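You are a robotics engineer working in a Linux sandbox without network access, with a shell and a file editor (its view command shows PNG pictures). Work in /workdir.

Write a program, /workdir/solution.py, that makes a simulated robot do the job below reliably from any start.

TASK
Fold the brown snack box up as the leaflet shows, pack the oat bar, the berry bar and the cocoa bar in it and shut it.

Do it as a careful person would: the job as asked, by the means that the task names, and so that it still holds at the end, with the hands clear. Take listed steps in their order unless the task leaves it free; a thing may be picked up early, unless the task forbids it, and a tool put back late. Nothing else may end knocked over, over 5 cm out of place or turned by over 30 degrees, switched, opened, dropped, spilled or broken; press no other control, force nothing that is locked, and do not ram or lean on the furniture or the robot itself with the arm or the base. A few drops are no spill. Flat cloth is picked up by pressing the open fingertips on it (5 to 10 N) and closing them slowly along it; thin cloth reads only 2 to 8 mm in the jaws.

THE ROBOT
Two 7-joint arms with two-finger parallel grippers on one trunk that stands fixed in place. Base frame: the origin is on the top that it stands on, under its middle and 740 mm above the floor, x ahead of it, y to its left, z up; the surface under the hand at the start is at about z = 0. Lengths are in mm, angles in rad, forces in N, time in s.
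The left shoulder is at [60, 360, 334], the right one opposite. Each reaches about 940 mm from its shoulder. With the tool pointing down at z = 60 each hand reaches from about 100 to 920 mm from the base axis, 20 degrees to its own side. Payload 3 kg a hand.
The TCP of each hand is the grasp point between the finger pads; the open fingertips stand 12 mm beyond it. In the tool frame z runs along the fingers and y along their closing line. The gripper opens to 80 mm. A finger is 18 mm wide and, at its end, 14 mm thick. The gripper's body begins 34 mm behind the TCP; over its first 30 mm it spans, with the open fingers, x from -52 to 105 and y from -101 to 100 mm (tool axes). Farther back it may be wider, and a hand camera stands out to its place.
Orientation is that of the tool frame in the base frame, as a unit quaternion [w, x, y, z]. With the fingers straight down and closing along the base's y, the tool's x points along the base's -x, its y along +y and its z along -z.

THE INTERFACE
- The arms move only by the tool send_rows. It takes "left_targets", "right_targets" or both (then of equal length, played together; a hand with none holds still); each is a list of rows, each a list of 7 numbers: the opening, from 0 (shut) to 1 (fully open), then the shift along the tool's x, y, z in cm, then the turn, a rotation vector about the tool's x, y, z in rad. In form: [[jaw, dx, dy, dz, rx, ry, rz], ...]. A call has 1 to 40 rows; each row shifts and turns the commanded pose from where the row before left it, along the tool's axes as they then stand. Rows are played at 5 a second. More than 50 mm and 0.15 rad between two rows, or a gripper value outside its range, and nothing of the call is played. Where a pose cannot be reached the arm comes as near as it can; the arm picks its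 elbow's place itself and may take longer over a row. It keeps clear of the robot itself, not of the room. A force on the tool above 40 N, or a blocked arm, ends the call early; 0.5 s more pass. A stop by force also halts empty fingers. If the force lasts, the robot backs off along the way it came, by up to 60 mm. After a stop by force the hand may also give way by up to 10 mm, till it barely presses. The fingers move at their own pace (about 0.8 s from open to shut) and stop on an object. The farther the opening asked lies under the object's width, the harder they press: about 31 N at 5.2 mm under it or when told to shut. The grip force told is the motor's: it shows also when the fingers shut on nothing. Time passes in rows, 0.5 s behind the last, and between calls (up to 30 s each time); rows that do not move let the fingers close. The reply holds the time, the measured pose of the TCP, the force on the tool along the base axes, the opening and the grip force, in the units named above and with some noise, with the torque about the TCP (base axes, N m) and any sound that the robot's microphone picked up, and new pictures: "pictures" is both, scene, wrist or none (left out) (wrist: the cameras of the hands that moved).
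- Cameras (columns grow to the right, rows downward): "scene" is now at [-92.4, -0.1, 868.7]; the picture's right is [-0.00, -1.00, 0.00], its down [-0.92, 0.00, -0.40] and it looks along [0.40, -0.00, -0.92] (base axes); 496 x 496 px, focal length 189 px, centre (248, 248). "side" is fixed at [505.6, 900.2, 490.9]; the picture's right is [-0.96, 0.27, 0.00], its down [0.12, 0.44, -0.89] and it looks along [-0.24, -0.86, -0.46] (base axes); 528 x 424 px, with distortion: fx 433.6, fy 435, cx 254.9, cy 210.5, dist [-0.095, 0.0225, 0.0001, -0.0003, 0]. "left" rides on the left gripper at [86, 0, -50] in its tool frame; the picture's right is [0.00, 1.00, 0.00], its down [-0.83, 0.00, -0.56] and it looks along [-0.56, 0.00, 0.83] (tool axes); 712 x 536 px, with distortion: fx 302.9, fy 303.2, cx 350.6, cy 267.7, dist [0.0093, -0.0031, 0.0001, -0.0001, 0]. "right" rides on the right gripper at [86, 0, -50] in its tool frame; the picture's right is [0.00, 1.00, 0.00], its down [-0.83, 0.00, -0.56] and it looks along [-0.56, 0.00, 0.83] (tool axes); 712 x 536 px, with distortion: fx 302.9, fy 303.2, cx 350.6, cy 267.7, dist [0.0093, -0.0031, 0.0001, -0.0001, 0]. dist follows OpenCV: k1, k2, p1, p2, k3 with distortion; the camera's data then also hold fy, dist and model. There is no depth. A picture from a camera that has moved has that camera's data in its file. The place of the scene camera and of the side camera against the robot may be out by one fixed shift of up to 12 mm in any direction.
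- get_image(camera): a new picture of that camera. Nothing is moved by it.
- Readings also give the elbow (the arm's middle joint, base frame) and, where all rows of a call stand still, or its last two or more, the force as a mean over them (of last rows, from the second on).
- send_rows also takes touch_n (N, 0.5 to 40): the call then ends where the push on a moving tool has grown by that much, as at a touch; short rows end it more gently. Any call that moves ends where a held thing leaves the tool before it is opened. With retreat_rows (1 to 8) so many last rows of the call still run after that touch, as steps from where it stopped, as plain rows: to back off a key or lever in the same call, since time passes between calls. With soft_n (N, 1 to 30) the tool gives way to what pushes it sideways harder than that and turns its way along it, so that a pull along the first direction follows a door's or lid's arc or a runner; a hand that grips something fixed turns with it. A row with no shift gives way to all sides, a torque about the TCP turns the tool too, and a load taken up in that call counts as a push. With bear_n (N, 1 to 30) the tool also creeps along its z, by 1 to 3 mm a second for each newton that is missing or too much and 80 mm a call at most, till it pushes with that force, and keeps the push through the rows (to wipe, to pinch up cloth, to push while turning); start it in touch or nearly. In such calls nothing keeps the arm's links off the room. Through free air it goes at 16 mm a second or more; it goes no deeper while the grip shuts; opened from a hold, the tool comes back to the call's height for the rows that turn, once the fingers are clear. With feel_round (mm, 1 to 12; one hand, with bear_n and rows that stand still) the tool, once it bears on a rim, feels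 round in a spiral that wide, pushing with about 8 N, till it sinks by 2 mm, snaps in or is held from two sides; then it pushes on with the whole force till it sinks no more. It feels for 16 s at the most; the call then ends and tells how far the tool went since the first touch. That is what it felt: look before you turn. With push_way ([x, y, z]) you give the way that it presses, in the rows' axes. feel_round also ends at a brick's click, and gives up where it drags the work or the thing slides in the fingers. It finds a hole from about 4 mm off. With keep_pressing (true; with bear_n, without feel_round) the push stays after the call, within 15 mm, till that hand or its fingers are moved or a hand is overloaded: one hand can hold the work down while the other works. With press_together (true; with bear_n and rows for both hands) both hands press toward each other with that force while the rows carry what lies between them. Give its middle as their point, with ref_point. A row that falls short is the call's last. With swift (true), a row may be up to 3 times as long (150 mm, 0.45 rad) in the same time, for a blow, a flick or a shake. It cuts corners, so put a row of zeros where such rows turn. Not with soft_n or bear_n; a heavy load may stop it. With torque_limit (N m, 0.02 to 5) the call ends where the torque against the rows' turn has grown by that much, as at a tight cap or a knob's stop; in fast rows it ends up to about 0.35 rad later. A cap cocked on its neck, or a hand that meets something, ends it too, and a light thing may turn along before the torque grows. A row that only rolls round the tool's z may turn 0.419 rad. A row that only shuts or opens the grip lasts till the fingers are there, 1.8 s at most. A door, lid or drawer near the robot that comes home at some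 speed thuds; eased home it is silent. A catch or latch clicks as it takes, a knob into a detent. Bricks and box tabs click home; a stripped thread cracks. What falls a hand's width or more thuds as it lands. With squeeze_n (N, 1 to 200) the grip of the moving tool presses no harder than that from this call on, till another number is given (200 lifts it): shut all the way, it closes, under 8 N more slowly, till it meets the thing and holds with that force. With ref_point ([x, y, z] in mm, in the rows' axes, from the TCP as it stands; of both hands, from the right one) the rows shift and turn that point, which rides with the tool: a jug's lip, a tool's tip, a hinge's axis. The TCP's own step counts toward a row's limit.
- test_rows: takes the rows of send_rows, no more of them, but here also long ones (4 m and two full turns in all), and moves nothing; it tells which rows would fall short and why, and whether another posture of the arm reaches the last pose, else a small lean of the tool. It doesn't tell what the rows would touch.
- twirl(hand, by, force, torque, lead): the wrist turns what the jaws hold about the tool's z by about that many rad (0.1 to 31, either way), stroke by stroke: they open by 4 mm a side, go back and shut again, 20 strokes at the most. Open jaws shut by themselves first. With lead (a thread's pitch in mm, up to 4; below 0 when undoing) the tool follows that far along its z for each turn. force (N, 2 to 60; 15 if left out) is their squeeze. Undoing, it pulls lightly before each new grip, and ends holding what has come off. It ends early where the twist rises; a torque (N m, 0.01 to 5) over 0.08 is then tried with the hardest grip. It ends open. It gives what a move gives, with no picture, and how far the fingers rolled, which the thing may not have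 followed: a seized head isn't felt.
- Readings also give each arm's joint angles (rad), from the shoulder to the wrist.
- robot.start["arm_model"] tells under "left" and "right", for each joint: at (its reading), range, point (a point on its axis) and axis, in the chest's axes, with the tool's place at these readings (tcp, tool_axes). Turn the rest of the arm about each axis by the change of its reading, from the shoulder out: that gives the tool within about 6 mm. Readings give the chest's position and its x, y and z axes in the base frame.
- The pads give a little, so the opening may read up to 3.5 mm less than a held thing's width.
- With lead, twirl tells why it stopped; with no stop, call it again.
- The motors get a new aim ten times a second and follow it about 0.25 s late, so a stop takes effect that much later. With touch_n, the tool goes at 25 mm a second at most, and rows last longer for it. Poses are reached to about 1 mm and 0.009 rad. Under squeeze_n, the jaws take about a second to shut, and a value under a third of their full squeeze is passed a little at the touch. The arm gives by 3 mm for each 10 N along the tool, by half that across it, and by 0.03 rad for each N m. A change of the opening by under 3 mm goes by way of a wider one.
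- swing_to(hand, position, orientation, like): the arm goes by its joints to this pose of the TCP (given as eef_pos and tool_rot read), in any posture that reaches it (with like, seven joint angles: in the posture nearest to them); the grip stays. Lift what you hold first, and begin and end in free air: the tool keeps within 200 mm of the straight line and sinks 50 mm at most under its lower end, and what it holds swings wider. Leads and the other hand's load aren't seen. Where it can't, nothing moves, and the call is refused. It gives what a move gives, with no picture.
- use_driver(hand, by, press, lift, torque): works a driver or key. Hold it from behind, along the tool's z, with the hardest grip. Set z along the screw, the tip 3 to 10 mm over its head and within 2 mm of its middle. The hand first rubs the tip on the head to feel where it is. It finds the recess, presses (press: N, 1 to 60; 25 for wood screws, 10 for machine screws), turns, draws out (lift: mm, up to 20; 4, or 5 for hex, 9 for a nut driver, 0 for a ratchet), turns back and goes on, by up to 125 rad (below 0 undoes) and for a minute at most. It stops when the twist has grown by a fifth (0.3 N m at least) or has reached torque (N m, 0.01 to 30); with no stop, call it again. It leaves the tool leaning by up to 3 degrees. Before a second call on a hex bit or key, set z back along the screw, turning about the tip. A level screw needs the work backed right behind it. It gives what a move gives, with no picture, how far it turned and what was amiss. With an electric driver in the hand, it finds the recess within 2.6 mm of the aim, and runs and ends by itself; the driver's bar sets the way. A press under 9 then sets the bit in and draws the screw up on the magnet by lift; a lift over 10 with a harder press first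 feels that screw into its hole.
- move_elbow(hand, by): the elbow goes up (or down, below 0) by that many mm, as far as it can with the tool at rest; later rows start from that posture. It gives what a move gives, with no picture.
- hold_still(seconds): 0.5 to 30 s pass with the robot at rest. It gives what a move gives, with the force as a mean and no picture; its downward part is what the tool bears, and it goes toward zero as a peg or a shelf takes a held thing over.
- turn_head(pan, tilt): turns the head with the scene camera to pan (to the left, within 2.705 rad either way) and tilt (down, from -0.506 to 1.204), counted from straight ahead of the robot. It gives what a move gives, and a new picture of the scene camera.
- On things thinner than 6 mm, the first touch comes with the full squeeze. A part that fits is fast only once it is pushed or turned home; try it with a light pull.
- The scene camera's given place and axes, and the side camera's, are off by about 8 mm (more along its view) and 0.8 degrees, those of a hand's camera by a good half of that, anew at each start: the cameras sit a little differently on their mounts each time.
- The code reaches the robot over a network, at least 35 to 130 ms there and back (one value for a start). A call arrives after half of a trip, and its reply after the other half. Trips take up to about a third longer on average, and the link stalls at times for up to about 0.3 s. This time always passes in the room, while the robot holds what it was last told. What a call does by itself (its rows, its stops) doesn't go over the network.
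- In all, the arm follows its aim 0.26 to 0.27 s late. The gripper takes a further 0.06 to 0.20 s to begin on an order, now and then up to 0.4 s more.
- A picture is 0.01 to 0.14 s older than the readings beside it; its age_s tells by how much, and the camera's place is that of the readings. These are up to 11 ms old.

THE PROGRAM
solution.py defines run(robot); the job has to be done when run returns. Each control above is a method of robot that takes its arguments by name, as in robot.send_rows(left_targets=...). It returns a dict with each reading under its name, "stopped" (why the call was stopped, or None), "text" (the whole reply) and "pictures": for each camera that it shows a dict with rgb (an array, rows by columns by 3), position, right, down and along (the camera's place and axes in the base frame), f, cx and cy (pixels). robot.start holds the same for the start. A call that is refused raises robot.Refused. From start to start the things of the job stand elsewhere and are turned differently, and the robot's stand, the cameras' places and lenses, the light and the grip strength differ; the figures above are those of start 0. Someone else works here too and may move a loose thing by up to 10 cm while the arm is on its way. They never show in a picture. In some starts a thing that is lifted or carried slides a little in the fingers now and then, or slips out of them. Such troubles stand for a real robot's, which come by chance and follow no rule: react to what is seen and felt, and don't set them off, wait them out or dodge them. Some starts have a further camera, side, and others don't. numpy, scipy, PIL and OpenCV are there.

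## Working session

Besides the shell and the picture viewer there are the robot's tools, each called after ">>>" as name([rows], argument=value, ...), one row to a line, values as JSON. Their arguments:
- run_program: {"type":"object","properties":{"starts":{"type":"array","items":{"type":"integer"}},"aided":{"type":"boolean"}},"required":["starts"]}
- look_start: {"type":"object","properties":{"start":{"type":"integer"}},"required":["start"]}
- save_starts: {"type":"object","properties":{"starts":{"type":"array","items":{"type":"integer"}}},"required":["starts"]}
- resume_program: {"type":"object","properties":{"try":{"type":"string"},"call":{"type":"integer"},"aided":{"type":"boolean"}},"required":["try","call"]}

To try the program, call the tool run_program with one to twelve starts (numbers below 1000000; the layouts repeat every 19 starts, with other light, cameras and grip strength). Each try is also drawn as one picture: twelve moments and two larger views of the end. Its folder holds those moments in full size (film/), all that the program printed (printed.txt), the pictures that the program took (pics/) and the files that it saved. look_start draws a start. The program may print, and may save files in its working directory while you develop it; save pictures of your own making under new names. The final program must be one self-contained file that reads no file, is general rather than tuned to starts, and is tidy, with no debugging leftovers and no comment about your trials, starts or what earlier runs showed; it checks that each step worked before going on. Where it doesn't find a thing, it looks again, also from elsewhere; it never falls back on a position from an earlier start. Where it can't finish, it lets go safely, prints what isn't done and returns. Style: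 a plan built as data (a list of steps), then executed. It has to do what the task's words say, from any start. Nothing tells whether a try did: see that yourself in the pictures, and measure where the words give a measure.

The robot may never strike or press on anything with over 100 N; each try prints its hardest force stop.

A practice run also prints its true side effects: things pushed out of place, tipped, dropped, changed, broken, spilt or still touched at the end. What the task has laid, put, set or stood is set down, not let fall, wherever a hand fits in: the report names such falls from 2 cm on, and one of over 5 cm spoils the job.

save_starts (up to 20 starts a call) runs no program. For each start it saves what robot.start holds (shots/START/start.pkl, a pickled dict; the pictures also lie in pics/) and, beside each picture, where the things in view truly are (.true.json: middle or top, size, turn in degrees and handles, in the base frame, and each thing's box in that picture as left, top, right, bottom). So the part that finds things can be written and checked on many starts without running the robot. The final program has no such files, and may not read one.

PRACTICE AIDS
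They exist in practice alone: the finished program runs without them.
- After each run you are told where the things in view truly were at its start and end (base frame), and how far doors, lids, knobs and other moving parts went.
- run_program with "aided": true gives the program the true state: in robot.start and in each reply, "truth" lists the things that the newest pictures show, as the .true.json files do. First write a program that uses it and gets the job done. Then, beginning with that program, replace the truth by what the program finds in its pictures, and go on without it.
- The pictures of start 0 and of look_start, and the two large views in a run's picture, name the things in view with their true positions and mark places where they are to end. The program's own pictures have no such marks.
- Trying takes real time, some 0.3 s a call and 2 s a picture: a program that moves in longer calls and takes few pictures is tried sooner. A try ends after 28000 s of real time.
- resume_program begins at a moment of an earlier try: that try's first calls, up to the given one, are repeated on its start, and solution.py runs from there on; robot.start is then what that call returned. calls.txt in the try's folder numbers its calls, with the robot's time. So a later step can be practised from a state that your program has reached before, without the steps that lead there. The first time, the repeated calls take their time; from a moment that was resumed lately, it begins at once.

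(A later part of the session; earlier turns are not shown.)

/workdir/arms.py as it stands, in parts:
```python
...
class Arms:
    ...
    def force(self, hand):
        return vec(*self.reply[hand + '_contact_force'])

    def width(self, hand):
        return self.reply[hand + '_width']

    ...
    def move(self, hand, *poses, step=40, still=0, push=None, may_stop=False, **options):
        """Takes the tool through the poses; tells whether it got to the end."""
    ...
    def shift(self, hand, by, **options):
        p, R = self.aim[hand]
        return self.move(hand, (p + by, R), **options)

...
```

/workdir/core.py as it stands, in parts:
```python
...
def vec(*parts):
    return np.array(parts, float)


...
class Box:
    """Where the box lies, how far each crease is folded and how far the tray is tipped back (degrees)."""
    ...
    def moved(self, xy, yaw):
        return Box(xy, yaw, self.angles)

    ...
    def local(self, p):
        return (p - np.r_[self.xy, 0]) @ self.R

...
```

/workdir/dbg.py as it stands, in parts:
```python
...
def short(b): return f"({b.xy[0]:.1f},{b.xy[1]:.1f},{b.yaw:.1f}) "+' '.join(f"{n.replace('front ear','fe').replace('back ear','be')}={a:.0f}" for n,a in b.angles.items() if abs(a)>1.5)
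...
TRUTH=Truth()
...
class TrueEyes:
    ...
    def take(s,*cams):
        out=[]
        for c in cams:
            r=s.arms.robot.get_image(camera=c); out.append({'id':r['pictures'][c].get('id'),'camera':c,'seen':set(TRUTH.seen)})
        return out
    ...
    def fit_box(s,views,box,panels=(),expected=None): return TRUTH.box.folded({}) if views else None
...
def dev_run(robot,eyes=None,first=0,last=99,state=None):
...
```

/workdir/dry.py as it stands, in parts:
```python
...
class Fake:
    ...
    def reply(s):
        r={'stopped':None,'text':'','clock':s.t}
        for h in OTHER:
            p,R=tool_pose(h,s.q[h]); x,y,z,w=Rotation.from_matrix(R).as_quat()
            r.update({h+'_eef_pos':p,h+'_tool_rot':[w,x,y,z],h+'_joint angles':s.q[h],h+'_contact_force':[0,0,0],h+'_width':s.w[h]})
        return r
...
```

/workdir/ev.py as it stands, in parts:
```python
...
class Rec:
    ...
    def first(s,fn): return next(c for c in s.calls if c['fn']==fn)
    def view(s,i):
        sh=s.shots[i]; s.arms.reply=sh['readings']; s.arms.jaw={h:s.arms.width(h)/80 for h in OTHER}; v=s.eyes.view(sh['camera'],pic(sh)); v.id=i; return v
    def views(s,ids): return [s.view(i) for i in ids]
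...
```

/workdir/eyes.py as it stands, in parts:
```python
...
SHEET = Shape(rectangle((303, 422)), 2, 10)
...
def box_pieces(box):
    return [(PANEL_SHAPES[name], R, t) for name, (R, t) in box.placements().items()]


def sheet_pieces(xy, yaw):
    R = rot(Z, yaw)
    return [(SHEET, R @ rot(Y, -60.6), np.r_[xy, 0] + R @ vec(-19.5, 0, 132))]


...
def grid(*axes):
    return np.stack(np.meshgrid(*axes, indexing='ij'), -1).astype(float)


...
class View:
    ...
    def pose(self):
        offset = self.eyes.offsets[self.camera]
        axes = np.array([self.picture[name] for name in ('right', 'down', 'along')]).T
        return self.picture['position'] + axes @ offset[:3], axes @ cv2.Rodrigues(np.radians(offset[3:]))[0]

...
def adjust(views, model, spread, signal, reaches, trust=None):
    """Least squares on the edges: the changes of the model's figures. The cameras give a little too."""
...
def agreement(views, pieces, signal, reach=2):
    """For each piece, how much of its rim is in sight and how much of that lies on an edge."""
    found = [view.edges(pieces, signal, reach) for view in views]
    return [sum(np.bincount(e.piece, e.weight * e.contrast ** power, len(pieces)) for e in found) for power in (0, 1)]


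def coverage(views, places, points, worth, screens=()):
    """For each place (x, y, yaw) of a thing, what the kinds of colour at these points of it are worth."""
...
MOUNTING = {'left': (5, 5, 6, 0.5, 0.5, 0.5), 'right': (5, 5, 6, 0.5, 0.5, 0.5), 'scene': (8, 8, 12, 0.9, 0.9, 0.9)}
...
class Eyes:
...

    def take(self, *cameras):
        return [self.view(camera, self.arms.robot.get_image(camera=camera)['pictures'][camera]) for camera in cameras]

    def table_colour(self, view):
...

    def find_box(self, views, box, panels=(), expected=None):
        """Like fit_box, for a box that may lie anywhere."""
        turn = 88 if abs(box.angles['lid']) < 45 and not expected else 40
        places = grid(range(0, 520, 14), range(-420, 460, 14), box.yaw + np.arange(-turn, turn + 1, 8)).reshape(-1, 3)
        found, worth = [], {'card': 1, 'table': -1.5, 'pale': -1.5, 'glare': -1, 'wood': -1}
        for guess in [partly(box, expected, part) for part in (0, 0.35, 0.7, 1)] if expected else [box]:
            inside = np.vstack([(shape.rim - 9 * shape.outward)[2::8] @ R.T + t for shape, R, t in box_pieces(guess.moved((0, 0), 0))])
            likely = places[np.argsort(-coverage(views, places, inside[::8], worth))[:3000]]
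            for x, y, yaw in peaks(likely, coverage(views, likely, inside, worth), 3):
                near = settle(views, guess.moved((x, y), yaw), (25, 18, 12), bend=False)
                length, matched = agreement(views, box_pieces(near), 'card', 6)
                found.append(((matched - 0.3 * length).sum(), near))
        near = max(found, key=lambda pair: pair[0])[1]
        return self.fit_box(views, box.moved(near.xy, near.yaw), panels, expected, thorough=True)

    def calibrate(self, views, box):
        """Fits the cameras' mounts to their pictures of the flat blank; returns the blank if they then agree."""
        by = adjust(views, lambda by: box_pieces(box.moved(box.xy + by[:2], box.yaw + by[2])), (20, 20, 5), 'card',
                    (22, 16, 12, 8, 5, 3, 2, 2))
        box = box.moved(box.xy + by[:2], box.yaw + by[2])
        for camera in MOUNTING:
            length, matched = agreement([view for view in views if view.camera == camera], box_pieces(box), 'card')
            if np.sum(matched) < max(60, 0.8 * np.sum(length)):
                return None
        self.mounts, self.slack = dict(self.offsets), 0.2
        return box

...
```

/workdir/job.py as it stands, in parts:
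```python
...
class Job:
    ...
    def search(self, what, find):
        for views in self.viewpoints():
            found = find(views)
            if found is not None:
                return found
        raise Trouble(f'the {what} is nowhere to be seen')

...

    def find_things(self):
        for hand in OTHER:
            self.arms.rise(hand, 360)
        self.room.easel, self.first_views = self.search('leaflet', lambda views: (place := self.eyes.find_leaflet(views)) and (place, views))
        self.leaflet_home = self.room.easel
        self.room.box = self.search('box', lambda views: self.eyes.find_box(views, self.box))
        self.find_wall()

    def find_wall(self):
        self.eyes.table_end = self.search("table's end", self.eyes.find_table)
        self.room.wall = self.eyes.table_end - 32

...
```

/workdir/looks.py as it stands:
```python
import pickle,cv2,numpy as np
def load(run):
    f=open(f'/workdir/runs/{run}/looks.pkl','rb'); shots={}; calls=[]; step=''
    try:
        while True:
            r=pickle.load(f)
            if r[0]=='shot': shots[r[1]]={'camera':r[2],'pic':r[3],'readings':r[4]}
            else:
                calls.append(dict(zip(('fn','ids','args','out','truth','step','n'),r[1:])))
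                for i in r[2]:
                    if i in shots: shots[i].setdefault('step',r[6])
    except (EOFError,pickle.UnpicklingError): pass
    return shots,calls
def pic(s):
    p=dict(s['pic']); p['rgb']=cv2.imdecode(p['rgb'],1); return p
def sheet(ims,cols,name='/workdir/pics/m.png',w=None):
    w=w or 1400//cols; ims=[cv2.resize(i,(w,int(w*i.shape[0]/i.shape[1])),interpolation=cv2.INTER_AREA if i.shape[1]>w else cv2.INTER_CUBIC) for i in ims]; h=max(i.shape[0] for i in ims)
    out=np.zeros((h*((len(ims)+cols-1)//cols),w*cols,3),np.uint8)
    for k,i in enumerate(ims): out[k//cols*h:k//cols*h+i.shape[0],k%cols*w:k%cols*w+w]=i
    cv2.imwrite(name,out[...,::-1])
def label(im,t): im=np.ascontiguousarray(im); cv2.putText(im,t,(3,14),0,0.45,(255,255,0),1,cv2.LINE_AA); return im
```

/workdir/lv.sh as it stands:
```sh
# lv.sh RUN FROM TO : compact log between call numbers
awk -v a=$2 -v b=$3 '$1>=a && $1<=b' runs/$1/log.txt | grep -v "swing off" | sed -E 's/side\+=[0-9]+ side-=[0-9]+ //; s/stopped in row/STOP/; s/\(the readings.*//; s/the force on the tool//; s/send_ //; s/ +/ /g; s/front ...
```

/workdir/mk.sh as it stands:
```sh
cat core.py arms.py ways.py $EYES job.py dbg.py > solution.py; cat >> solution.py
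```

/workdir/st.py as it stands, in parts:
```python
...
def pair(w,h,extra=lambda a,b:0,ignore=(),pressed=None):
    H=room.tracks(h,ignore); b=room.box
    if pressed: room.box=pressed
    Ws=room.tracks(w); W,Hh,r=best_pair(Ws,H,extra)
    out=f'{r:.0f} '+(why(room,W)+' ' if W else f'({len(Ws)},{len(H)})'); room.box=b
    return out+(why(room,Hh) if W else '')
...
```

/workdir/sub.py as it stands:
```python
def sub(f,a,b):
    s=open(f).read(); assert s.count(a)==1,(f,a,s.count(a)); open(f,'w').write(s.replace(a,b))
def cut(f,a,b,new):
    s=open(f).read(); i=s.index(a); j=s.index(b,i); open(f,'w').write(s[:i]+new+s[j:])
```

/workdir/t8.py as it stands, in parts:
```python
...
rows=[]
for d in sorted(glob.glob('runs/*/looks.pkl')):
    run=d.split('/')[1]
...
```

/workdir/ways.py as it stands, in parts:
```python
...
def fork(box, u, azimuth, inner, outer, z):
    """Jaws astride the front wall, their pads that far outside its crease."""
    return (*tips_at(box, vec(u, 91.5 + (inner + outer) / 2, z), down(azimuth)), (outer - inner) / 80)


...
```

View /workdir/pics/m.png

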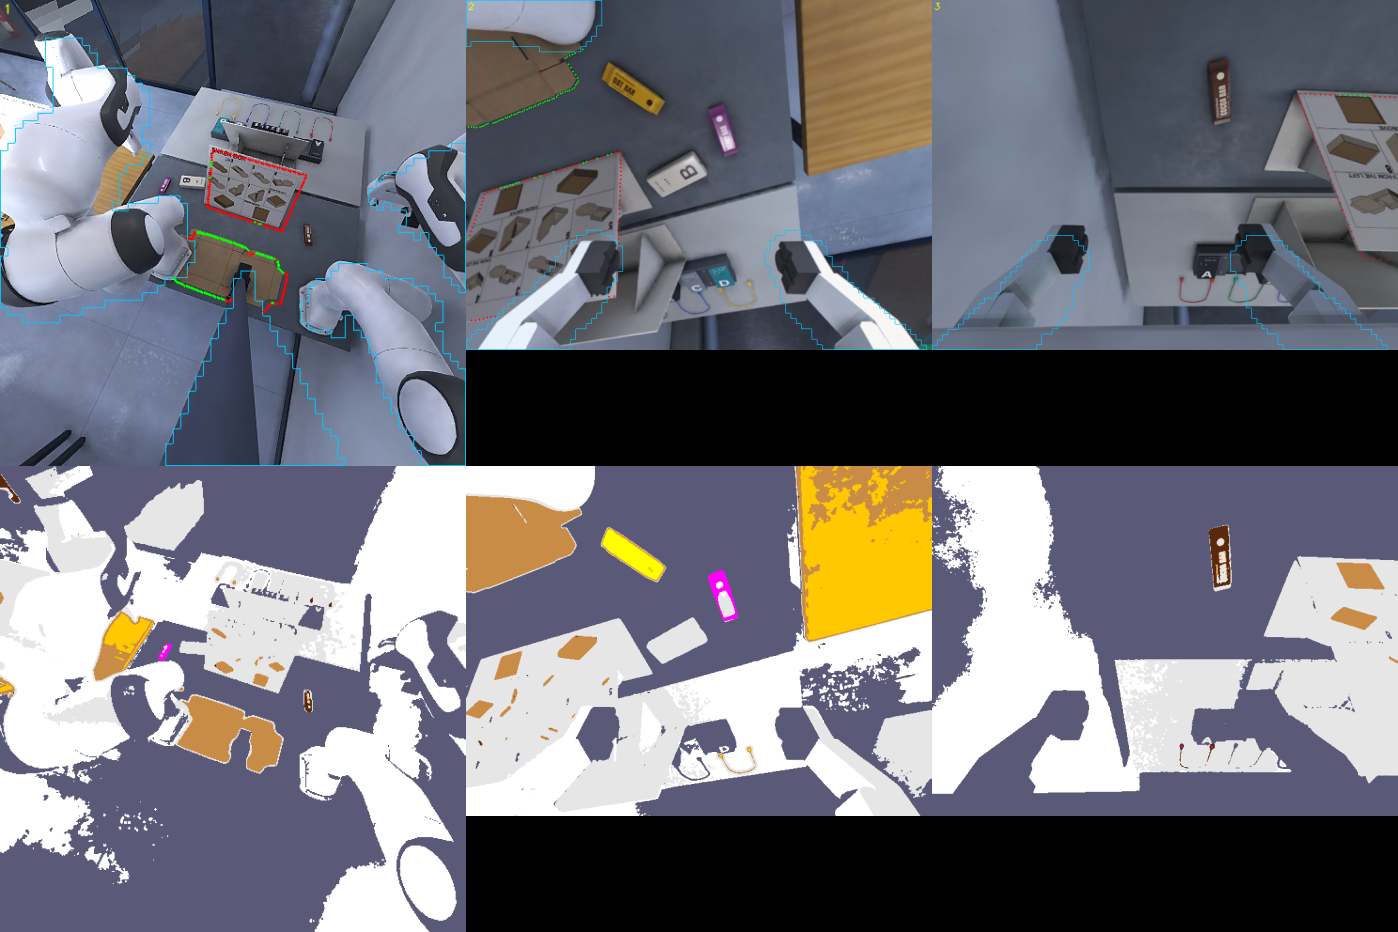

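```bash
cd /workdir; ls -d runs/*/looks.pkl | sed 's/runs\///; s/\/looks.pkl//' | awk '$1>="100"' | tr '\n' ' '; du -sh runs; df -h /workdir | tail -1
cat > tleaf.py <<'E'
from ev import *
runs=sys.argv[1:]
def find(s,views,reaches,spread):
    _, R, t = sheet_pieces((0, 0), 0)[0]
    inside = (SHEET.rim - 11 * SHEET.outward)[::2] @ R.T + t
    outside = (SHEET.rim + 14 * SHEET.outward)[::3] @ R.T + t
    places = grid(range(250, 640, 12), range(-420, 360, 12), range(-25, 26, 5)).reshape(-1, 3)
    scene = [view for view in views if view.camera == 'scene']
    s.offsets=dict(s.mounts)
    scores = (coverage(scene, places, inside, {'pale': 1, 'table': -1, 'card': -0.5})
              + coverage(scene, places, outside[outside[:, 2] < 40], {'table': 1}))
    x, y, yaw = places[np.argmax(scores)]
    out=[(np.array([x,y]),yaw,0)]
    for rs in reaches:
        by = adjust(views, lambda by: sheet_pieces((x + by[0], y + by[1]), yaw + by[2]), spread, 'pale', rs)
        place = vec(x, y) + by[:2], yaw + by[2]
        length, matched = agreement(views, sheet_pieces(*place), 'pale', 4)
        out.append((*place,matched.sum()/length.sum()))
    return out
for run in runs:
    try: r=Rec(run)
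    except Exception as e: continue
    c=r.first('find_leaflet'); vs=r.views(c['ids']); T=c['truth']['easel']
    if 'find_things' not in c['step']: continue
    print(run,*[f"| {np.round(p-T[0]).astype(int)} {y-T[1]:.1f} {q:.2f}" for p,y,q in find(r.eyes,vs,[(20,14,9,6,4),(45,35,28,20,14,9,6,4)],(20,20,5))],flush=True)
E
R=$(ls -d runs/*/looks.pkl | sed 's/runs\///; s/\/looks.pkl//' | awk '$1>="100"'); echo $R | tr ' ' '\n' | OMP_NUM_THREADS=1 xargs -n 12 -P 2 python tleaf.py
```

```text
100_start22 100_start24 100_start25 100_start26 100_start38 101_start60 101_start62 102_start57 102_start58 102_start59 102_start61 102_start63 102_start64 102_start65 102_start66 102_start73 102_start74 103_start57 104_start74 105_start59 105_start63 105_start65 105_start66 105_start67 105_start68 105_start69 105_start70 105_start71 105_start72 105_start74 105_start75 5.1G	runs
/dev/vda        252G  6.6G   75G   9% /
102_start64 | [25 13] -1.0 0.00 | [6 3] -0.9 0.73 | [ 4 -6] -0.6 0.78
100_start22 | [ -7 -12] 1.0 0.00 | [-2 -3] 0.4 0.77 | [-1  2] 0.4 0.76
102_start65 | [3 7] 4.0 0.00 | [ 2 -4] 0.0 0.59 | [ 2 -4] 0.0 0.60
100_start24 | [  6 -20] -2.0 0.00 | [ -5 -17] 0.0 0.68 | [-4  0] -0.1 0.76
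102_start66 | [ 4 19] 4.0 0.00 | [-2  2] 0.4 0.80 | [-2  2] 0.4 0.80
100_start25 | [ 6 20] -2.0 0.00 | [2 4] 0.0 0.84 | [2 4] 0.1 0.84
102_start73 | [4 3] -3.0 0.00 | [4 2] -0.1 0.78 | [4 1] -0.1 0.78
100_start26 | [-11  13] -1.0 0.00 | [-1 -4] -0.5 0.82 | [ 0 -8] -0.5 0.84
102_start74 | [-13   8] 1.0 0.00 | [-6  1] 0.1 0.84 | [-7  1] 0.1 0.84
100_start38 | [-7 16] 2.0 0.00 | [-4  1] 0.5 0.79 | [-4 -2] 0.6 0.78
105_start59 | [  1 -17] -2.0 0.00 | [ -1 -18] -0.1 0.76 | [  3 -11] -0.2 0.75
101_start60 | [17 12] 1.0 0.00 | [4 3] -0.3 0.73 | [5 4] -0.3 0.74
105_start63 | [ 42 -16] -2.0 0.00 | [29 -5] -2.3 0.51 | [6 0] -0.1 0.75
101_start62 | [ 6 -8] -2.0 0.00 | [ 1 -5] -0.0 0.84 | [ 3 -2] -0.1 0.82
105_start65 | [3 7] 4.0 0.00 | [ 2 -4] -0.0 0.59 | [ 2 -4] -0.0 0.59
102_start57 | [17 -8] 2.0 0.00 | [ 6 -8] 0.4 0.90 | [ 6 -8] 0.4 0.90
105_start66 | [ 4 19] 4.0 0.00 | [-2  2] 0.4 0.80 | [-2  2] 0.4 0.80
102_start58 | [ 28 -13] 1.0 0.00 | [12 -4] 0.7 0.69 | [-2  2] 0.1 0.82
105_start67 | [4 3] -2.0 0.00 | [ 2 -2] 0.3 0.77 | [ 3 -7] 0.2 0.73
102_start59 | [  1 -17] -2.0 0.00 | [  1 -15] -0.1 0.76 | [  3 -11] -0.3 0.75
102_start61 | [-10 -10] 1.0 0.00 | [-1 -2] 0.5 0.85 | [  0 -17] 0.5 0.81
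105_start68 | [-12 -17] 1.0 0.00 | [  2 -10] -0.4 0.79 | [ 2 -9] -0.5 0.79
102_start63 | [ 42 -16] -2.0 0.00 | [ 31 -16] -0.9 0.41 | [13 14] -2.1 0.51
105_start69 | [ 21 -15] 0.0 0.00 | [ 3 -1] 0.2 0.78 | [4 1] 0.1 0.78
105_start70 | [-13  -3] 2.0 0.00 | [-4  0] 0.6 0.77 | [-3  1] 0.8 0.77
105_start71 | [20 32] -3.0 0.00 | [ 6 30] -1.5 0.59 | [ 1 27] -0.7 0.61
105_start72 | [ 0 -5] -2.0 0.00 | [-2 -2] -0.0 0.75 | [-2 -1] -0.0 0.74
105_start74 | [-13   8] 1.0 0.00 | [-7  1] 0.2 0.83 | [-7  1] 0.2 0.83
105_start75 | [12 -8] 0.0 0.00 | [0 1] -0.2 0.75 | [-8  7] -0.7 0.74
```

```bash
cd /workdir; mkdir -p old/c7; cp core.py arms.py ways.py eyes.py job.py dbg.py old/c7/; cat > p1.py <<'E'
from sub import *
cut('eyes.py','    def find_box(self, views, box, panels=(), expected=None):','        places = grid(range(0, 520, 14)','''    def spot_box(self, views, box, expected=None):
        """Roughly where the box lies, wherever that may be."""
        turn = 88 if abs(box.angles['lid']) < 45 and not expected else 40
''')
cut('eyes.py','        near = max(found, key=lambda pair: pair[0])[1]','        box = box.moved(box.xy + by[:2], box.yaw + by[2])\n        for camera','''        near = max(found, key=lambda pair: pair[0])[1]
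        return box.moved(near.xy, near.yaw)

    def find_box(self, views, box, panels=(), expected=None):
        return self.fit_box(views, self.spot_box(views, box, expected), panels, expected, thorough=True)

    def calibrate(self, views, box):
        """Fits the cameras' mounts to their pictures of the flat blank; returns the blank if they then agree."""
        box = self.spot_box([view for view in views if view.camera != 'scene'], box)
        by = adjust(views, lambda by: box_pieces(box.moved(box.xy + by[:2], box.yaw + by[2])), (20, 20, 5), 'card',
                    (36, 28, 22, 16, 12, 8, 5, 3, 2, 2))
''')
sub('eyes.py','''    def take(self, *cameras):
''','''    def take(self, *cameras):
        self.offsets = dict(self.mounts)
''')
cut('eyes.py','        x, y, yaw = places[np.argmax(scores)]\n        by = adjust(views, lambda by: sheet','    def find_thing','''        (x, y, yaw), found = places[np.argmax(scores)], []
        for reaches in ((20, 14, 9, 6, 4), (45, 35, 28, 20, 14, 9, 6, 4)):
            by = adjust(views, lambda by: sheet_pieces((x + by[0], y + by[1]), yaw + by[2]), (20, 20, 5), 'pale', reaches)
            place = vec(x, y) + by[:2], yaw + by[2]
            length, matched = np.sum(agreement(views, sheet_pieces(*place), 'pale', 4), 1)
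            found.append((matched / max(length, 80), place))
        share, place = max(found, key=lambda pair: pair[0])
        return place if share > 0.5 else None

''')
sub('job.py','''        self.room.box = self.search('box', lambda views: self.eyes.find_box(views, self.box))
        self.find_wall()

''','''        self.find_blank()
        self.find_wall()

    def find_blank(self):
        seen = self.search('box', lambda views: self.eyes.find_box(views, self.box))
        self.room.box = self.box.moved(seen.xy, seen.yaw)

''')
sub('job.py','''        self.room.box = self.search('box', lambda views: self.eyes.find_box(views, self.box))
        middles''','''        self.find_blank()
        middles''')
E
python p1.py; cat > tcal.py <<'E'
from ev import *
for run in sys.argv[1:]:
    try: r=Rec(run); c=r.first('calibrate')
    except Exception as e: continue
    vs=r.views(c['ids']); T=Box(**c['truth']['box']); r.arms.room.easel=c['truth']['easel']; t=time.time()
    b0=Box(c['args'][0]['xy'],c['args'][0]['yaw'])
    b=r.eyes.calibrate(vs,b0)
    sh=[np.sum(agreement([v for v in vs if v.camera==cam],box_pieces(b or T),'card'),1) for cam in MOUNTING]
    print(run,'start err',np.round(b0.xy-T.xy),'->',b and (np.round(b.xy-T.xy,1),round(b.yaw-T.yaw,1)),[f'{m:.0f}/{l:.0f}' for l,m in sh],r.eyes.offsets['scene'].round(1),f'{time.time()-t:.0f}s',flush=True)
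E
R=$(ls -d runs/*/looks.pkl | sed 's/runs\///; s/\/looks.pkl//' | awk '$1>="101"'); echo $R | tr ' ' '\n' | OMP_NUM_THREADS=1 xargs -n 13 -P 2 python tcal.py
```

```text
101_start60 start err [ 3. -2.] -> (array([-1.4,  0.7]), np.float64(0.0)) ['713/719', '663/671', '222/223'] [ -0.4   5.3 -11.   -0.7   0.2   0.5] 10s
105_start59 start err [-2. -3.] -> (array([-1. , -0.3]), np.float64(0.1)) ['656/670', '659/674', '157/158'] [-2.3 -1.1 11.4  0.1 -0.7  0.1] 11s
105_start63 start err [-3. -4.] -> (array([-1.2, -0.6]), np.float64(0.0)) ['558/562', '645/651', '146/162'] [-0.8  7.3  4.1 -1.5 -0.2  0.3] 9s
101_start62 start err [ 2. -3.] -> (array([-0.2, -0.9]), np.float64(0.1)) ['537/541', '647/651', '131/139'] [-2.4  1.1 -8.5 -0.2 -0.4  0.2] 10s
105_start65 start err [ 2. -3.] -> (array([ 0.2, -0.6]), np.float64(0.5)) ['675/680', '721/745', '206/209'] [ 3.5  2.1 10.8 -0.3  0.5 -0.2] 10s
102_start57 start err [ 3. -6.] -> (array([-0.2,  0. ]), np.float64(0.1)) ['601/609', '690/699', '164/169'] [ -1.1   3.6 -13.4  -0.3  -0.1   0.1] 10s
105_start66 start err [-1.  1.] -> (array([-1. ,  0.4]), np.float64(-0.0)) ['679/690', '733/739', '200/202'] [ 4.8  2.6 -1.5 -0.2  0.8 -0.5] 10s
102_start58 start err [-0.  1.] -> (array([-1. ,  0.3]), np.float64(0.4)) ['600/609', '563/569', '180/182'] [-1.   5.2 12.3 -1.  -0.1 -0.1] 10s
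105_start67 start err [ 2. -2.] -> (array([-0.9,  0.6]), np.float64(-0.2)) ['840/845', '778/780', '244/245'] [ 0.6  1.6  7.6 -0.2  0.1  0.2] 10s
102_start59 start err [-2. -4.] -> (array([-1. , -0.3]), np.float64(0.1)) ['661/679', '665/678', '157/158'] [-2.5 -1.1 11.1  0.1 -0.7  0.1] 10s
105_start68 start err [ 1. -0.] -> (array([-0.3,  0.5]), np.float64(-0.3)) ['684/691', '620/628', '207/209'] [-2.6 -1.5 -9.4  0.5 -0.2  0. ] 9s
102_start61 start err [-2. -4.] -> (array([-0.9, -0.8]), np.float64(-0.2)) ['712/715', '694/699', '193/200'] [-5.5  0.2 -3.9  0.2 -0.5  1. ] 10s
105_start69 start err [ 2. -4.] -> (array([-0.2,  0.6]), np.float64(0.0)) ['621/626', '675/679', '183/187'] [-1.7  5.3 -8.2 -0.8 -0.  -0.2] 10s
102_start63 start err [-3. -2.] -> (array([-1.5, -0.6]), np.float64(-0.0)) ['569/574', '649/655', '146/162'] [-0.8  7.3  4.1 -1.5 -0.2  0.4] 10s
105_start70 start err [-4. -5.] -> (array([-1.3, -0.5]), np.float64(-0.3)) ['431/434', '561/567', '162/164'] [-1.1 -1.4 11.4  0.9 -0.2  0.7] 9s
102_start64 start err [ 1. -1.] -> (array([0.4, 0.3]), np.float64(-0.0)) ['510/514', '590/596', '124/134'] [ 4.5  4.3  2.3 -0.8  0.7 -0.6] 10s
105_start71 start err [-2. 45.] -> (array([-0.6,  0.9]), np.float64(-0.1)) ['589/597', '628/642', '179/182'] [ 4.7  4.8 -5.1 -0.9  0.9 -0.2] 10s
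102_start65 start err [ 2. -3.] -> (array([ 0.3, -0.7]), np.float64(0.5)) ['676/681', '717/742', '206/209'] [ 3.7  2.2 10.4 -0.2  0.5 -0.1] 10s
105_start72 start err [-2. -0.] -> (array([-0.3,  0.2]), np.float64(0.0)) ['659/670', '580/588', '195/197'] [-1.7 -0.4  4.   0.2 -0.3  0. ] 10s
102_start66 start err [-1.  1.] -> (array([-0.7,  0.5]), np.float64(-0.0)) ['680/691', '748/755', '200/202'] [ 4.7  2.4 -1.5 -0.2  0.8 -0.5] 10s
102_start73 start err [9. 6.] -> (array([0.1, 1.2]), np.float64(-0.2)) ['457/463', '426/431', '166/168'] [ -1.3  -1.2 -17.5  -0.2  -0.2  -0.7] 8s
105_start74 start err [-10.  -4.] -> (array([-0.7, -0.9]), np.float64(-0.1)) ['480/533', '559/594', '153/161'] [ -0.7  -1.8 -11.    0.3   0.3   0.8] 9s
102_start74 start err [-10.  -4.] -> (array([-0.7, -1. ]), np.float64(-0.1)) ['494/541', '559/594', '153/161'] [ -0.7  -1.8 -11.    0.3   0.3   0.9] 10s
105_start75 start err [-0.  3.] -> (array([-0.9,  0.1]), np.float64(0.0)) ['696/702', '761/767', '185/186'] [ 1.6  2.3 -2.1 -0.4 -0.1  0.2] 10s
```

```bash
cd /workdir; EYES=eyes.py sh mk.sh <<'E'
def run(robot):
    job=dev_run(robot,Eyes,1,0,'/workdir/runs/105_start70/state13.pkl'); arms=job.arms
    job.room.box=Box((283.9,-59.6),0.2,job.box.angles); arms.engaged.add('right'); hand,u,az='left',25,0
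    def show(t):
        arms.robot.get_image(camera='left'); arms.robot.get_image(camera='right'); T=TRUTH.box
        print(t,short(T),'| tcp',job.box.local(arms.pose(hand)[0]),'F',arms.force(hand),'w',arms.width(hand),'grip',arms.reply['left_finger_force'],'hold',arms.force('right')[2],'clicks',arms.clicks,arms.reply['stopped'])
    def go(*points, **options):
        return arms.move(hand, *[fork(job.box, u, az, *point) for point in points], **{'step': 8, **options})
    show('start')
    for _ in range(3): arms.shift('right', -Z * (18 - arms.force('right')[2]) / 4)
    show('pressed')
    for inside in (-23, -16, -9):
        go((inside, 2, 11), still=2, may_stop=True); show(inside)
    go((-3, -3, 11), step=40, still=4, squeeze_n=24, may_stop=True); show('sq')
    if arms.width(hand)>12:
        arms.shift(hand,3*Y,may_stop=True); show('fwd 3')
        arms.shift(hand,3*Z,may_stop=True); show('up 3')
        arms.shift(hand,-3*Y,may_stop=True); show('back 3')
        arms.shift(hand,-5*Z,may_stop=True); show('down 5')
        arms.move(hand,still=4,squeeze_n=200,may_stop=True); show('full')
E
```

```text
(no output)
```

>>> resume_program(try="105_start70", call=321, aided=true)

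```text
start 70: the program ran to its end; ended at 619 s after 19 calls; force stops 2, the hardest at 40 N; side effects: none; picture: runs/106_start70/film.png
truly, at the start (base frame, mm): brown snack box middle [48.0, -175.0, 2.0], turned 160.0 degrees; oat bar middle [361.0, 394.0, 10.0], turned 178.0 degrees; brown snack box inside top [47.0, -176.0, 3.0], turned 160.0 degrees; berry bar middle [344.0, 257.0, 10.0], turned 106.0 degrees; cocoa bar middle [467.0, -472.0, 10.0], turned -109.0 degrees; charging chart middle [711.0, -100.0, 133.0], turned 90.0 degrees; leaflet middle [383.0, -141.0, 133.0], turned -97.0 degrees; battery pack middle [450.0, 220.0, 13.0], turned -168.0 degrees; battery pack middle [910.0, 100.0, 28.0], turned 90.0 degrees; battery pack middle [910.0, -410.0, 28.0], turned 90.0 degrees
truly, at the end (base frame, mm): brown snack box middle [219.0, 19.0, 2.0], turned 124.0 degrees; oat bar middle [361.0, 394.0, 10.0], turned 178.0 degrees; brown snack box inside top [217.0, 18.0, 3.0], turned 124.0 degrees; berry bar middle [550.0, 410.0, 10.0], turned 90.0 degrees; cocoa bar middle [467.0, -472.0, 10.0], turned -109.0 degrees; brown snack box front wall middle [314.0, 84.0, 2.0], turned to -0.0 degrees (shut 90.0, open 0.0); brown snack box left front ear middle [377.0, -4.0, 10.0], turned to 0.1 degrees (shut 90.0, open 0.0); brown snack box wall top middle [336.0, 99.0, 2.0], turned to 0.1 degrees (shut 90.0, open 0.0); brown snack box inner wall middle [358.0, 114.0, 2.0], turned to 0.6 degrees (shut 90.0, open 0.0); brown snack box left side middle [280.0, -71.0, 10.0], turned to 20.0 degrees (shut 90.0, open 0.0); brown snack box left back ear middle [185.0, -135.0, 10.0], turned to 1.3 degrees (shut 90.0, open 0.0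); brown snack box right front ear middle [266.0, 157.0, 26.0], turned to 11.3 degrees (shut 90.0, open 0.0); brown snack box right side middle [166.0, 95.0, 25.0], turned to 75.8 degrees (shut 90.0, open 0.0); brown snack box back wall middle [124.0, -46.0, 2.0], turned to 0.0 degrees (shut 90.0, open 0.0); brown snack box left lid wing middle [87.0, -193.0, 2.0], turned to 1.4 degrees (shut 90.0, open 0.0); battery pack middle [450.0, 220.0, 13.0], turned -168.0 degrees
truly, parts that move: brown snack box left back ear turns from 90 (shut) to 0 (open) degrees: 0 at the start, -10.9 to 1.3 on the way, 1.3 at the end; brown snack box left side turns from 90 (shut) to 0 (open) degrees: 0 at the start, -0.2 to 139.7 on the way, 20 at the end; brown snack box left front ear turns from 90 (shut) to 0 (open) degrees: -0 at the start, -10.9 to 0.1 on the way, 0.1 at the end; brown snack box wall top turns from 90 (shut) to 0 (open) degrees: -0 at the start, -0.6 to 1.2 on the way, 0.1 at the end; brown snack box inner wall turns from 90 (shut) to 0 (open) degrees: 0 at the start, 0 to 0.6 on the way, 0.6 at the end; brown snack box front wall turns from 90 (shut) to 0 (open) degrees: -0 at the start, -0.1 to 0.3 on the way, -0 at the end; brown snack box back wall turns from 90 (shut) to 0 (open) degrees: -0 at the start, -0 to 1.8 on the way, 0 at the end; brown snack box right side turns from 90 (shut) to 0 (open) degrees: 0 at the start, 0 to 139.6 on the way, 75.8 at the end
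end 305 0 s; real 299 cpu 1 (283.5,-59.2,0.5) side+=81 side-=82 fe+=88 fe-=86 be+=85 be-=85 front=39 top=34 inner=12
start (218.8,18.9,-55.5) side+=20 side-=76 fe-=11 | tcp [25.3 81.  23.1] F [ 0.3 -0.3  0.4] w 24.8 grip 0.1 hold 17.3 clicks 0 None
pressed (218.8,18.9,-55.5) side+=20 side-=76 fe-=11 | tcp [25.2 81.  23.1] F [-0.3  1.  -0.4] w 24.8 grip 0.1 hold 18.9 clicks 0 None
-23 (218.8,18.9,-55.5) side+=20 side-=76 fe-=11 | tcp [24.2 80.9 23. ] F [ 0.1 -0.4 -0.6] w 24.8 grip 0.0 hold 18.0 clicks 0 None
-16 (218.8,18.9,-55.5) side+=20 side-=76 fe-=11 | tcp [24.6 84.4 23. ] F [-0.2  0.4  0. ] w 18.2 grip 0.0 hold 18.5 clicks 0 None
-9 (218.8,18.9,-55.5) side+=20 side-=76 fe-=11 | tcp [24.8 87.7 24.1] F [-0.5 -0.3  0.4] w 11.2 grip 0.1 hold 18.4 clicks 0 None
sq (218.8,18.9,-55.5) side+=20 side-=76 fe-=11 | tcp [24.5 88.7 24.2] F [ 0.1 -0.4 -0.9] w 0.0 grip 16.0 hold 18.2 clicks 0 None
```

```bash
cd /workdir; ls runs | tail -5; diff <(cut -c1-100 runs/105_start70/calls.txt | head -330) <(cut -c1-100 runs/106_start70/calls.txt | head -330) | head -20; sed -n 1,8p runs/105_start70/calls.txt | cut -c1-200; python - <<'E'
import pickle,glob
for f in sorted(glob.glob('/workdir/runs/1*/state13.pkl')):
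    s=pickle.load(open(f,'rb')); print(f.split('/')[3],s['n'],round(s['clock']),{k:round(v) for k,v in s['true']['angles'].items() if k in('front','top','inner')})
E
```

```text
105_start71
105_start72
105_start74
105_start75
106_start70
5c5
< 5 7.5 s get_image
---
> 5 7.4 s get_image
9,16c9,16
< 9 16.4 s swing_to
< 10 16.4 s get_image
< 11 16.7 s get_image
< 12 21.4 s send_rows
< 13 22.5 s send_rows
< 14 23.5 s send_rows
< 15 27.9 s send_rows
< 16 29.3 s send_rows
---
> 9 16.5 s swing_to
> 10 16.6 s get_image
> 11 16.8 s get_image
> 12 21.5 s send_rows
> 13 22.7 s send_rows
> 14 23.6 s send_rows
1 1.2 s send_rows
2 2.6 s send_rows
3 5.5 s swing_to
4 7.4 s swing_to
5 7.5 s get_image
6 7.8 s get_image
7 8.2 s get_image
8 14.1 s send_rows
100_start22 348 602 {'front': 48, 'top': 34, 'inner': 4}
100_start24 354 657 {'front': 43, 'top': 40, 'inner': 2}
100_start25 323 583 {'front': 36, 'top': 46, 'inner': 4}
100_start26 318 583 {'front': 37, 'top': 46, 'inner': 3}
100_start38 321 586 {'front': 48, 'top': 34, 'inner': 4}
101_start60 338 660 {'front': 49, 'top': 34, 'inner': 4}
101_start62 383 730 {'front': 36, 'top': 45, 'inner': 4}
102_start57 408 776 {'front': 38, 'top': 46, 'inner': 3}
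102_start58 306 605 {'front': 37, 'top': 47, 'inner': 1}
102_start59 327 636 {'front': 37, 'top': 47, 'inner': 1}
102_start61 302 590 {'front': 41, 'top': 43, 'inner': 2}
102_start64 362 719 {'front': 48, 'top': 32, 'inner': 6}
102_start65 283 548 {'front': 38, 'top': 46, 'inner': 3}
102_start73 328 654 {'front': 36, 'top': 49, 'inner': 1}
105_start59 344 666 {'front': 40, 'top': 44, 'inner': 1}
105_start63 326 637 {'front': 38, 'top': 46, 'inner': 1}
105_start65 281 546 {'front': 37, 'top': 47, 'inner': 1}
105_start66 345 670 {'front': 49, 'top': 33, 'inner': 4}
105_start67 454 843 {'front': 46, 'top': 34, 'inner': 8}
105_start68 378 711 {'front': 49, 'top': 34, 'inner': 2}
105_start69 308 594 {'front': 42, 'top': 42, 'inner': 2}
105_start70 305 582 {'front': 37, 'top': 48, 'inner': 1}
105_start72 339 689 {'front': 37, 'top': 48, 'inner': 3}
105_start74 351 712 {'front': 38, 'top': 45, 'inner': 4}
105_start75 378 732 {'front': 49, 'top': 32, 'inner': 5}
```

```bash
cd /workdir; for r in $(ls runs | awk '$1>="086" && $1<"106"'); do f=runs/$r/log.txt; [ -f $f ] || continue; awk -v r=$r '/STEP 13/{on=1} /STEP 14/{on=0} on&&/begin/&&!b{b=$NF; sub(/.*begin [0-9]+ /,"",$0); b=$1} on&&/send_/&&/hold/{n++; if(n>=4&&n<=9){match($0,/F \[[^]]*\] w [0-9.]+/); s=substr($0,RSTART+3,RLENGTH-3); gsub(/\] w/,"",s); split(s,a," "); o=o sprintf(" %4.1f(%2.0f,%2.0f)%s",a[4],a[2],a[3],($0~/stopped/)?"!":"")}} END{if(n)print r,b,o}' $f; done
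```

```text
105_start59 l[25,0]  28.7( 2, 8) 31.9(-2, 4) 25.3(-5, 0) 21.8(-0, 1)! 14.3(-0, 2)  9.8( 1, 6)
105_start63 l[25,180]  28.5(-0, 4) 32.6(-1, 3) 25.6(-2, 1) 21.5(-3, 2) 14.2(-3, 4)  9.3(-0, 3)
105_start65 l[25,0]  28.3(-0, 7) 32.2(-2, 4) 25.5(-5,-0) 21.8(-7, 1) 15.1(-5, 6)  9.1(-0, 7)
105_start66 l[25,0]  28.2(-1, 8) 32.5(-1, 3) 25.3(-5, 0) 20.4(-7, 2) 13.3(-5, 3)  9.3(-1, 8)
105_start67 l[25,0]  28.0( 0, 7) 32.2(-2, 4) 25.5(-1, 0)! 21.2(-0, 4) 18.5(-2, 7) 17.9(-2, 8)
105_start68 l[25,0]  28.2( 0, 7) 32.8(-2, 2) 25.3(-2, 1)! 21.9(-1, 3) 15.5(-1, 7)  9.4( 1, 5)
105_start69 l[25,180]  27.7(-0, 6) 31.3( 1, 4) 25.5(-3,-0) 21.0(-6, 3) 12.3(-5, 4)  9.1(-2, 4)
105_start70 l[25,0]  29.0(-0, 5) 32.3(-0, 4) 39.4(-1, 2)! 22.9(-0, 4) 20.9(-3, 3) 20.4(-3, 3)
105_start72 l[25,0]  29.6( 1,11) 32.2(-1, 3) 25.4(-3, 0) 20.4(-5, 0) 13.1(-7, 4)  9.1(-1, 6)
105_start74 l[25,180]  28.4( 2, 7) 31.4( 3, 2) 25.5(-1, 1)! 19.8( 2, 3) 13.4(-0, 5)  9.4( 2, 2)
105_start75 l[25,0]  28.3(-2, 7) 32.1(-2, 3) 25.7(-5,-1) 20.6(-1, 1) 14.6(-2, 6)  9.4( 2, 7)
```

```bash
cd /workdir; for r in $(ls runs | awk '$1>="070" && $1<"105"'); do f=runs/$r/log.txt; [ -f $f ] || continue; awk -v r=$r '/STEP 13/{on=1} /STEP 14/{on=0} on&&/send_/&&!done{match($0,/F \[[^]]*\] w [0-9.]+/); s=substr($0,RSTART+3,RLENGTH-3); gsub(/\] w/,"",s); split(s,a," "); L[++n]=sprintf(" %4.1f(%2.0f,%2.0f)%s",a[4],a[2],a[3],($0~/stopped/)?"!":""); if($0~/squeeze_n=24/){done=1; for(i=n-5;i<=n;i++)o=o L[i]}} END{if(done)print r,o}' $f; done
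```

```text
099_start8  28.3(-0, 1) 32.3(-1,-0) 22.9( 3, 3) 18.1(-3,-1)! 13.0(-5, 1)  9.0(-3,-0)
100_start22  27.2( 1, 6) 32.5(-2, 2) 25.3(-0, 1) 20.1(-4, 2) 12.8(-3, 4)  9.2( 0, 5)
100_start24  27.8( 0, 8) 32.1( 0, 3) 25.6(-3, 0) 21.0(-7, 0) 12.6(-4, 5)  9.4(-1, 4)
100_start25  29.0( 2,11) 32.8( 0, 2) 38.4(-2, 0)! 19.8(-5, 0) 13.5(-5, 3)  9.2(-3, 4)
100_start26  29.3( 1, 8) 32.5( 2, 4) 39.1(-0, 3)! 20.7(-7,-0) 11.9(-2,-0)  9.0( 0, 0)
100_start38  28.3( 1, 6) 31.9(-2, 3) 26.0(-1, 2)! 20.5(-3, 3) 11.7( 1, 7)  9.1( 1, 6)
101_start60  27.9( 1, 6) 32.1( 1, 4) 38.8(-1, 2)! 21.1(-4, 1) 14.7(-4, 2)  9.1(-0, 6)
101_start62  30.1( 3,10) 32.6(-3, 1) 25.1(-3,-1) 21.2(-4, 2) 13.0(-1, 8)  9.2( 0, 9)
102_start57  29.3( 5,13) 33.0(-2, 2) 26.1(-3, 0) 21.4(-6, 3) 14.8(-3, 5)  8.9( 0, 4)
102_start58  28.1( 1, 7) 32.9(-2, 0) 36.2(-2, 2)! 21.0(-2, 3) 15.5(-3, 6)  9.3(-1, 8)
102_start59  28.9( 0, 7) 29.9( 2, 3) 25.0(-3, 0) 19.8(-6, 0) 14.0(-5, 4)  9.3(-4, 2)
102_start61  28.6( 0, 8) 32.2(-3, 1) 24.0(-0, 4) 20.8(-4, 2) 15.3(-6, 3)  9.0(-2, 3)
102_start64  28.0( 0, 7) 31.9(-2, 3) 25.4(-3, 0) 21.3(-4, 3) 14.9(-6, 3)  9.1(-1, 6)
102_start65  29.0( 1, 8) 32.0(-1, 4) 25.6(-3, 1) 21.9(-8,-0) 14.2(-4, 1)  9.1(-2, 3)
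102_start73  28.9( 1, 8) 32.2(-2, 4) 25.4(-3, 2) 19.7(-2, 3) 14.2(-5, 6)  9.1( 1, 5)
```

```bash
cd /workdir; sh lv.sh 105_start65 281 300 150; grep -c TROUBLE runs/105_start65/log.txt; EYES=eyes.py sh mk.sh <<'E'
def run(robot):
    job=dev_run(robot,Eyes,1,0,'/workdir/runs/105_start65/state13.pkl'); arms=job.arms
    arms.robot.get_image(camera='left'); arms.robot.get_image(camera='scene'); print(short(TRUTH.box))
E
```

```text
 281 546.2 fit_box [57, 58] (282.3,-59.7,0.4) fe+=86 fe-=85 be+=86 be-=84 front=38 top=43 inner=3 err [-0.1 -0.3] 0.1 [179. 178.] 11.6s
 281 546.2 == STEP 13 roll_over real 794 cpu 114
 281 546.2 begin 26 l[25,0]
 282 553.5 l [ 1.4 36. 249.3] F [-0.5 -0.6 -0.1] w 40.1
 283 557.1 swing l [ 24.9 181.1 122.4] F [-0.1 1. -0.5] w 40.1
 283 557.1 begin 21 r[20,-118,90,-20]
 284 560.0 swing r [ 20.1 -122.5 81.8] F [ 0.3 -0.4 -0.4] w 80.0 | hold [ 0.2 -0.1 -0.2] dq 0.001
 286 560.0 fit_box [59, 60] (283.2,-58.7,0.2) fe+=86 fe-=85 be+=89 be-=85 front=38 top=36 inner=11 err [0.8 0.6] -0.0 top-11 inner+10 [182. 173.] 14.1
 287 566.4 r [ 20.1 -121.9 24. ] F [ 0.6 0.4 -0.2] w 80.0
 288 568.6 r [ 20.3 -121.9 17.5] F [-0.5 -0.3 8. ] w 80.0 bear_n=7
 289 569.4 r [ 20.3 -121.9 17.4] F [-2. 0.6 15.4] w 80.0
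 290 570.2 r [ 20.3 -121.9 17.3] F [-2.1 1. 17.7] w 80.0
 291 571.0 r [ 20.3 -121.9 17.3] F [-2.3 0. 19.7] w 80.0
 292 571.8 l [ 26.1 182.7 85.9] F [-1.1 -0.2 0.2] w 40.1 | hold [-2.1 0.4 19.3] dq 0.000
 293 575.8 l [25.1 86.8 65.2] F [2.3 0.7 2.8] w 40.1 | hold [-1.8 0.2 17.7] dq 0.000
 294 576.8 l [25.1 95.2 65.5] F [1.8 0.1 2. ] w 57.7 | hold [-1.9 -0.9 18.9] dq 0.002
 295 578.8 l [25.9 82. 52.5] F [-0.9 -0.5 7.3] w 28.3 | hold [-1.9 0.9 19.2] dq 0.002
 296 581.2 l [24.9 77.5 24.1] F [ 0.2 -1.5 3.7] w 32.2 | hold [-2.1 1.1 17.8] dq 0.000
 297 582.6 l [24.8 80.2 23.2] F [ 0.2 -4.7 -0.3] w 25.5 | hold [-2.3 1.2 18.5] dq 0.000
 298 583.8 l [24.8 82.6 24.4] F [ 1.9 -7.3 1. ] w 21.8 | hold [-2.8 1. 19. ] dq 0.002
 299 585.5 l [24.6 86.2 25.6] F [-1.7 -5.4 6.5] w 15.1 | hold [-2.9 2.3 19.2] dq 0.001
 300 587.1 l [24.7 88.4 25.1] F [-0.3 -0.3 6.7] w 9.1 squeeze_n=24 | hold [-1.6 2.8 18.3] dq 0.002
1
```

>>> resume_program(try="105_start65", call=281, aided=true)

```text
start 65: the program ran to its end; ended at 540 s after 2 calls; force stops 4, the hardest at 58 N; side effects: none; picture: runs/107_start65/film.png
truly, at the start (base frame, mm): brown snack box middle [180.0, -28.0, 2.0], turned -177.0 degrees; oat bar middle [522.0, 417.0, 10.0], turned -24.0 degrees; brown snack box inside top [180.0, -30.0, 3.0], turned -177.0 degrees; berry bar middle [302.0, 453.0, 10.0], turned 119.0 degrees; cocoa bar middle [377.0, -563.0, 10.0], turned -75.0 degrees; battery pack middle [500.0, 270.0, 13.0], turned -168.0 degrees; charging chart middle [761.0, -50.0, 133.0], turned 90.0 degrees; leaflet middle [415.0, -79.0, 133.0], turned -89.0 degrees; brown snack box left lid wing middle [294.0, -251.0, 2.0], turned to 0.0 degrees (shut 90.0, open 0.0); battery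 pack middle [960.0, -360.0, 28.0], turned 90.0 degrees; brown snack box left back ear middle [297.0, -136.0, 2.0], turned to 0.0 degrees (shut 90.0, open 0.0)
truly, at the end (base frame, mm): brown snack box middle [159.0, 11.0, 2.0], turned 104.0 degrees; oat bar middle [522.0, 417.0, 10.0], turned -24.0 degrees; brown snack box inside top [158.0, 11.0, 3.0], turned 104.0 degrees; berry bar middle [302.0, 453.0, 10.0], turned 119.0 degrees; cocoa bar middle [377.0, -563.0, 10.0], turned -75.0 degrees; brown snack box left front ear middle [295.0, -49.0, 25.0], turned to -2.8 degrees (shut 90.0, open 0.0); brown snack box left side middle [181.0, -76.0, 25.0], turned to 83.3 degrees (shut 90.0, open 0.0); brown snack box front wall middle [271.0, 39.0, 2.0], turned to -0.0 degrees (shut 90.0, open 0.0); brown snack box wall top middle [297.0, 45.0, 2.0], turned to -0.1 degrees (shut 90.0, open 0.0); brown snack box inner wall middle [323.0, 52.0, 2.0], turned to 0.1 degrees (shut 90.0, open 0.0); leaflet middle [514.0, -79.0, 133.0], turned -90.0 degrees; brown snack box right front ear middle [247.0, 146.0, 2.0], turned to 0.5 degrees (shut 90.0, open 0.0); brown snack box left back ear middle [70.0, -105.0, 25.0], turned to -4.8 degrees (shut 90.0, open 0.0); brown snack box right side middle [133.0, 118.0, 2.0], turned to 0.1 degrees (shut 90.0, open 0.0); brown snack box back wall middle [48.0, -17.0, 2.0], turned to 0.0 degrees (shut 90.0, open 0.0); brown snack box right back ear middle [22.0, 90.0, 2.0], turned to 0.1 degrees (shut 90.0, open 0.0)
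truly, parts that move: brown snack box left lid wing turns from 90 (shut) to 0 (open) degrees: 0 at the start, 0 to 0.1 on the way, 0.1 at the end; brown snack box left back ear turns from 90 (shut) to 0 (open) degrees: 0 at the start, -16.7 to 0.1 on the way, -4.8 at the end; brown snack box lid flap turns from 90 (shut) to 0 (open) degrees: 0 at the start, 0 to 0 on the way, 0 at the end; brown snack box lid turns from 90 (shut) to 0 (open) degrees: 0 at the start, -0.1 to 0 on the way, -0 at the end; brown snack box left side turns from 90 (shut) to 0 (open) degrees: 0 at the start, 0 to 142.1 on the way, 83.3 at the end; brown snack box left front ear turns from 90 (shut) to 0 (open) degrees: -0 at the start, -16.8 to -0 on the way, -2.8 at the end; brown snack box back wall turns from 90 (shut) to 0 (open) degrees: -0 at the start, -0 to 0.1 on the way, 0 at the end; brown snack box front wall turns from 90 (shut) to 0 (open) degrees: -0 at the start, -0 to 1 on the way, -0 at the end
end 281 0 s; real 250 cpu 1 (282.3,-59.7,0.4) side+=83 side-=83 fe+=86 fe-=85 be+=86 be-=84 front=38 top=43 inner=3
(159.4,11.0,-76.2) side+=83 fe+=-3 be+=-5
```

```bash
cd /workdir; for r in $(ls runs | awk '$1>="100" && $1<"106"'); do f=runs/$r/log.txt; [ -f $f ] || continue; awk -v r=$r '/STEP 13/{print r,"call",$1,"troubles",t+0,"stops",s+0; exit} /TROUBLE/{t++} /stopped in/&&!/TROUBLE/{s++}' $f; done; grep -h "TROUBLE" runs/105_*/log.txt | sed -E 's/^ *[0-9]+ +[0-9.]+ //; s/row [0-9]+//; s/\(the read.*//; s/at [0-9]+ N/at N/' | cut -c1-130 | sort | uniq -c | sort -rn
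```

```text
100_start22 call 348 troubles 0 stops 0
100_start24 call 354 troubles 2 stops 1
100_start25 call 323 troubles 2 stops 1
100_start26 call 318 troubles 0 stops 0
100_start38 call 321 troubles 0 stops 0
101_start60 call 338 troubles 0 stops 0
101_start62 call 383 troubles 3 stops 2
102_start57 call 408 troubles 2 stops 2
102_start58 call 306 troubles 0 stops 0
102_start59 call 327 troubles 0 stops 0
102_start61 call 302 troubles 0 stops 0
102_start64 call 362 troubles 1 stops 1
102_start65 call 283 troubles 0 stops 0
102_start73 call 328 troubles 0 stops 0
105_start59 call 344 troubles 1 stops 0
105_start63 call 326 troubles 0 stops 0
105_start65 call 281 troubles 0 stops 0
105_start66 call 345 troubles 1 stops 0
105_start67 call 454 troubles 2 stops 1
105_start68 call 378 troubles 1 stops 1
105_start69 call 308 troubles 0 stops 0
105_start70 call 305 troubles 0 stops 0
105_start72 call 339 troubles 0 stops 0
105_start74 call 351 troubles 0 stops 0
105_start75 call 378 troubles 2 stops 0
      6 !! TROUBLE the box is not where it was
      5 !! TROUBLE the pictures of the blank do not agree
      5 !! TROUBLE the left hand was stopped: stopped in  (left hand): the force on the tool passed its limit at N 
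      4 !! TROUBLE the right hand was stopped: stopped in  (left hand): the force on the tool passed its limit at N 
      2 !! TROUBLE the berry bar is still in the way
      2 !! TROUBLE the berry bar is hard to reach
      1 !! TROUBLE the right hand was stopped: stopped in  (right hand): the held thing left the tool; the commanded pose is now the measu
      1 !! TROUBLE the oat bar is still in the way
      1 !! TROUBLE the left hand was stopped: stopped in  (right hand): the force on the tool passed its limit at N 
      1 !! TROUBLE the left hand was stopped: stopped in  (left hand): the held thing left the tool; the commanded pose is now the measure
      1 !! TROUBLE the cocoa bar is still in the way
      1 !! TROUBLE the cocoa bar is hard to reach
      1 !! TROUBLE the berry bar is not where it was
```

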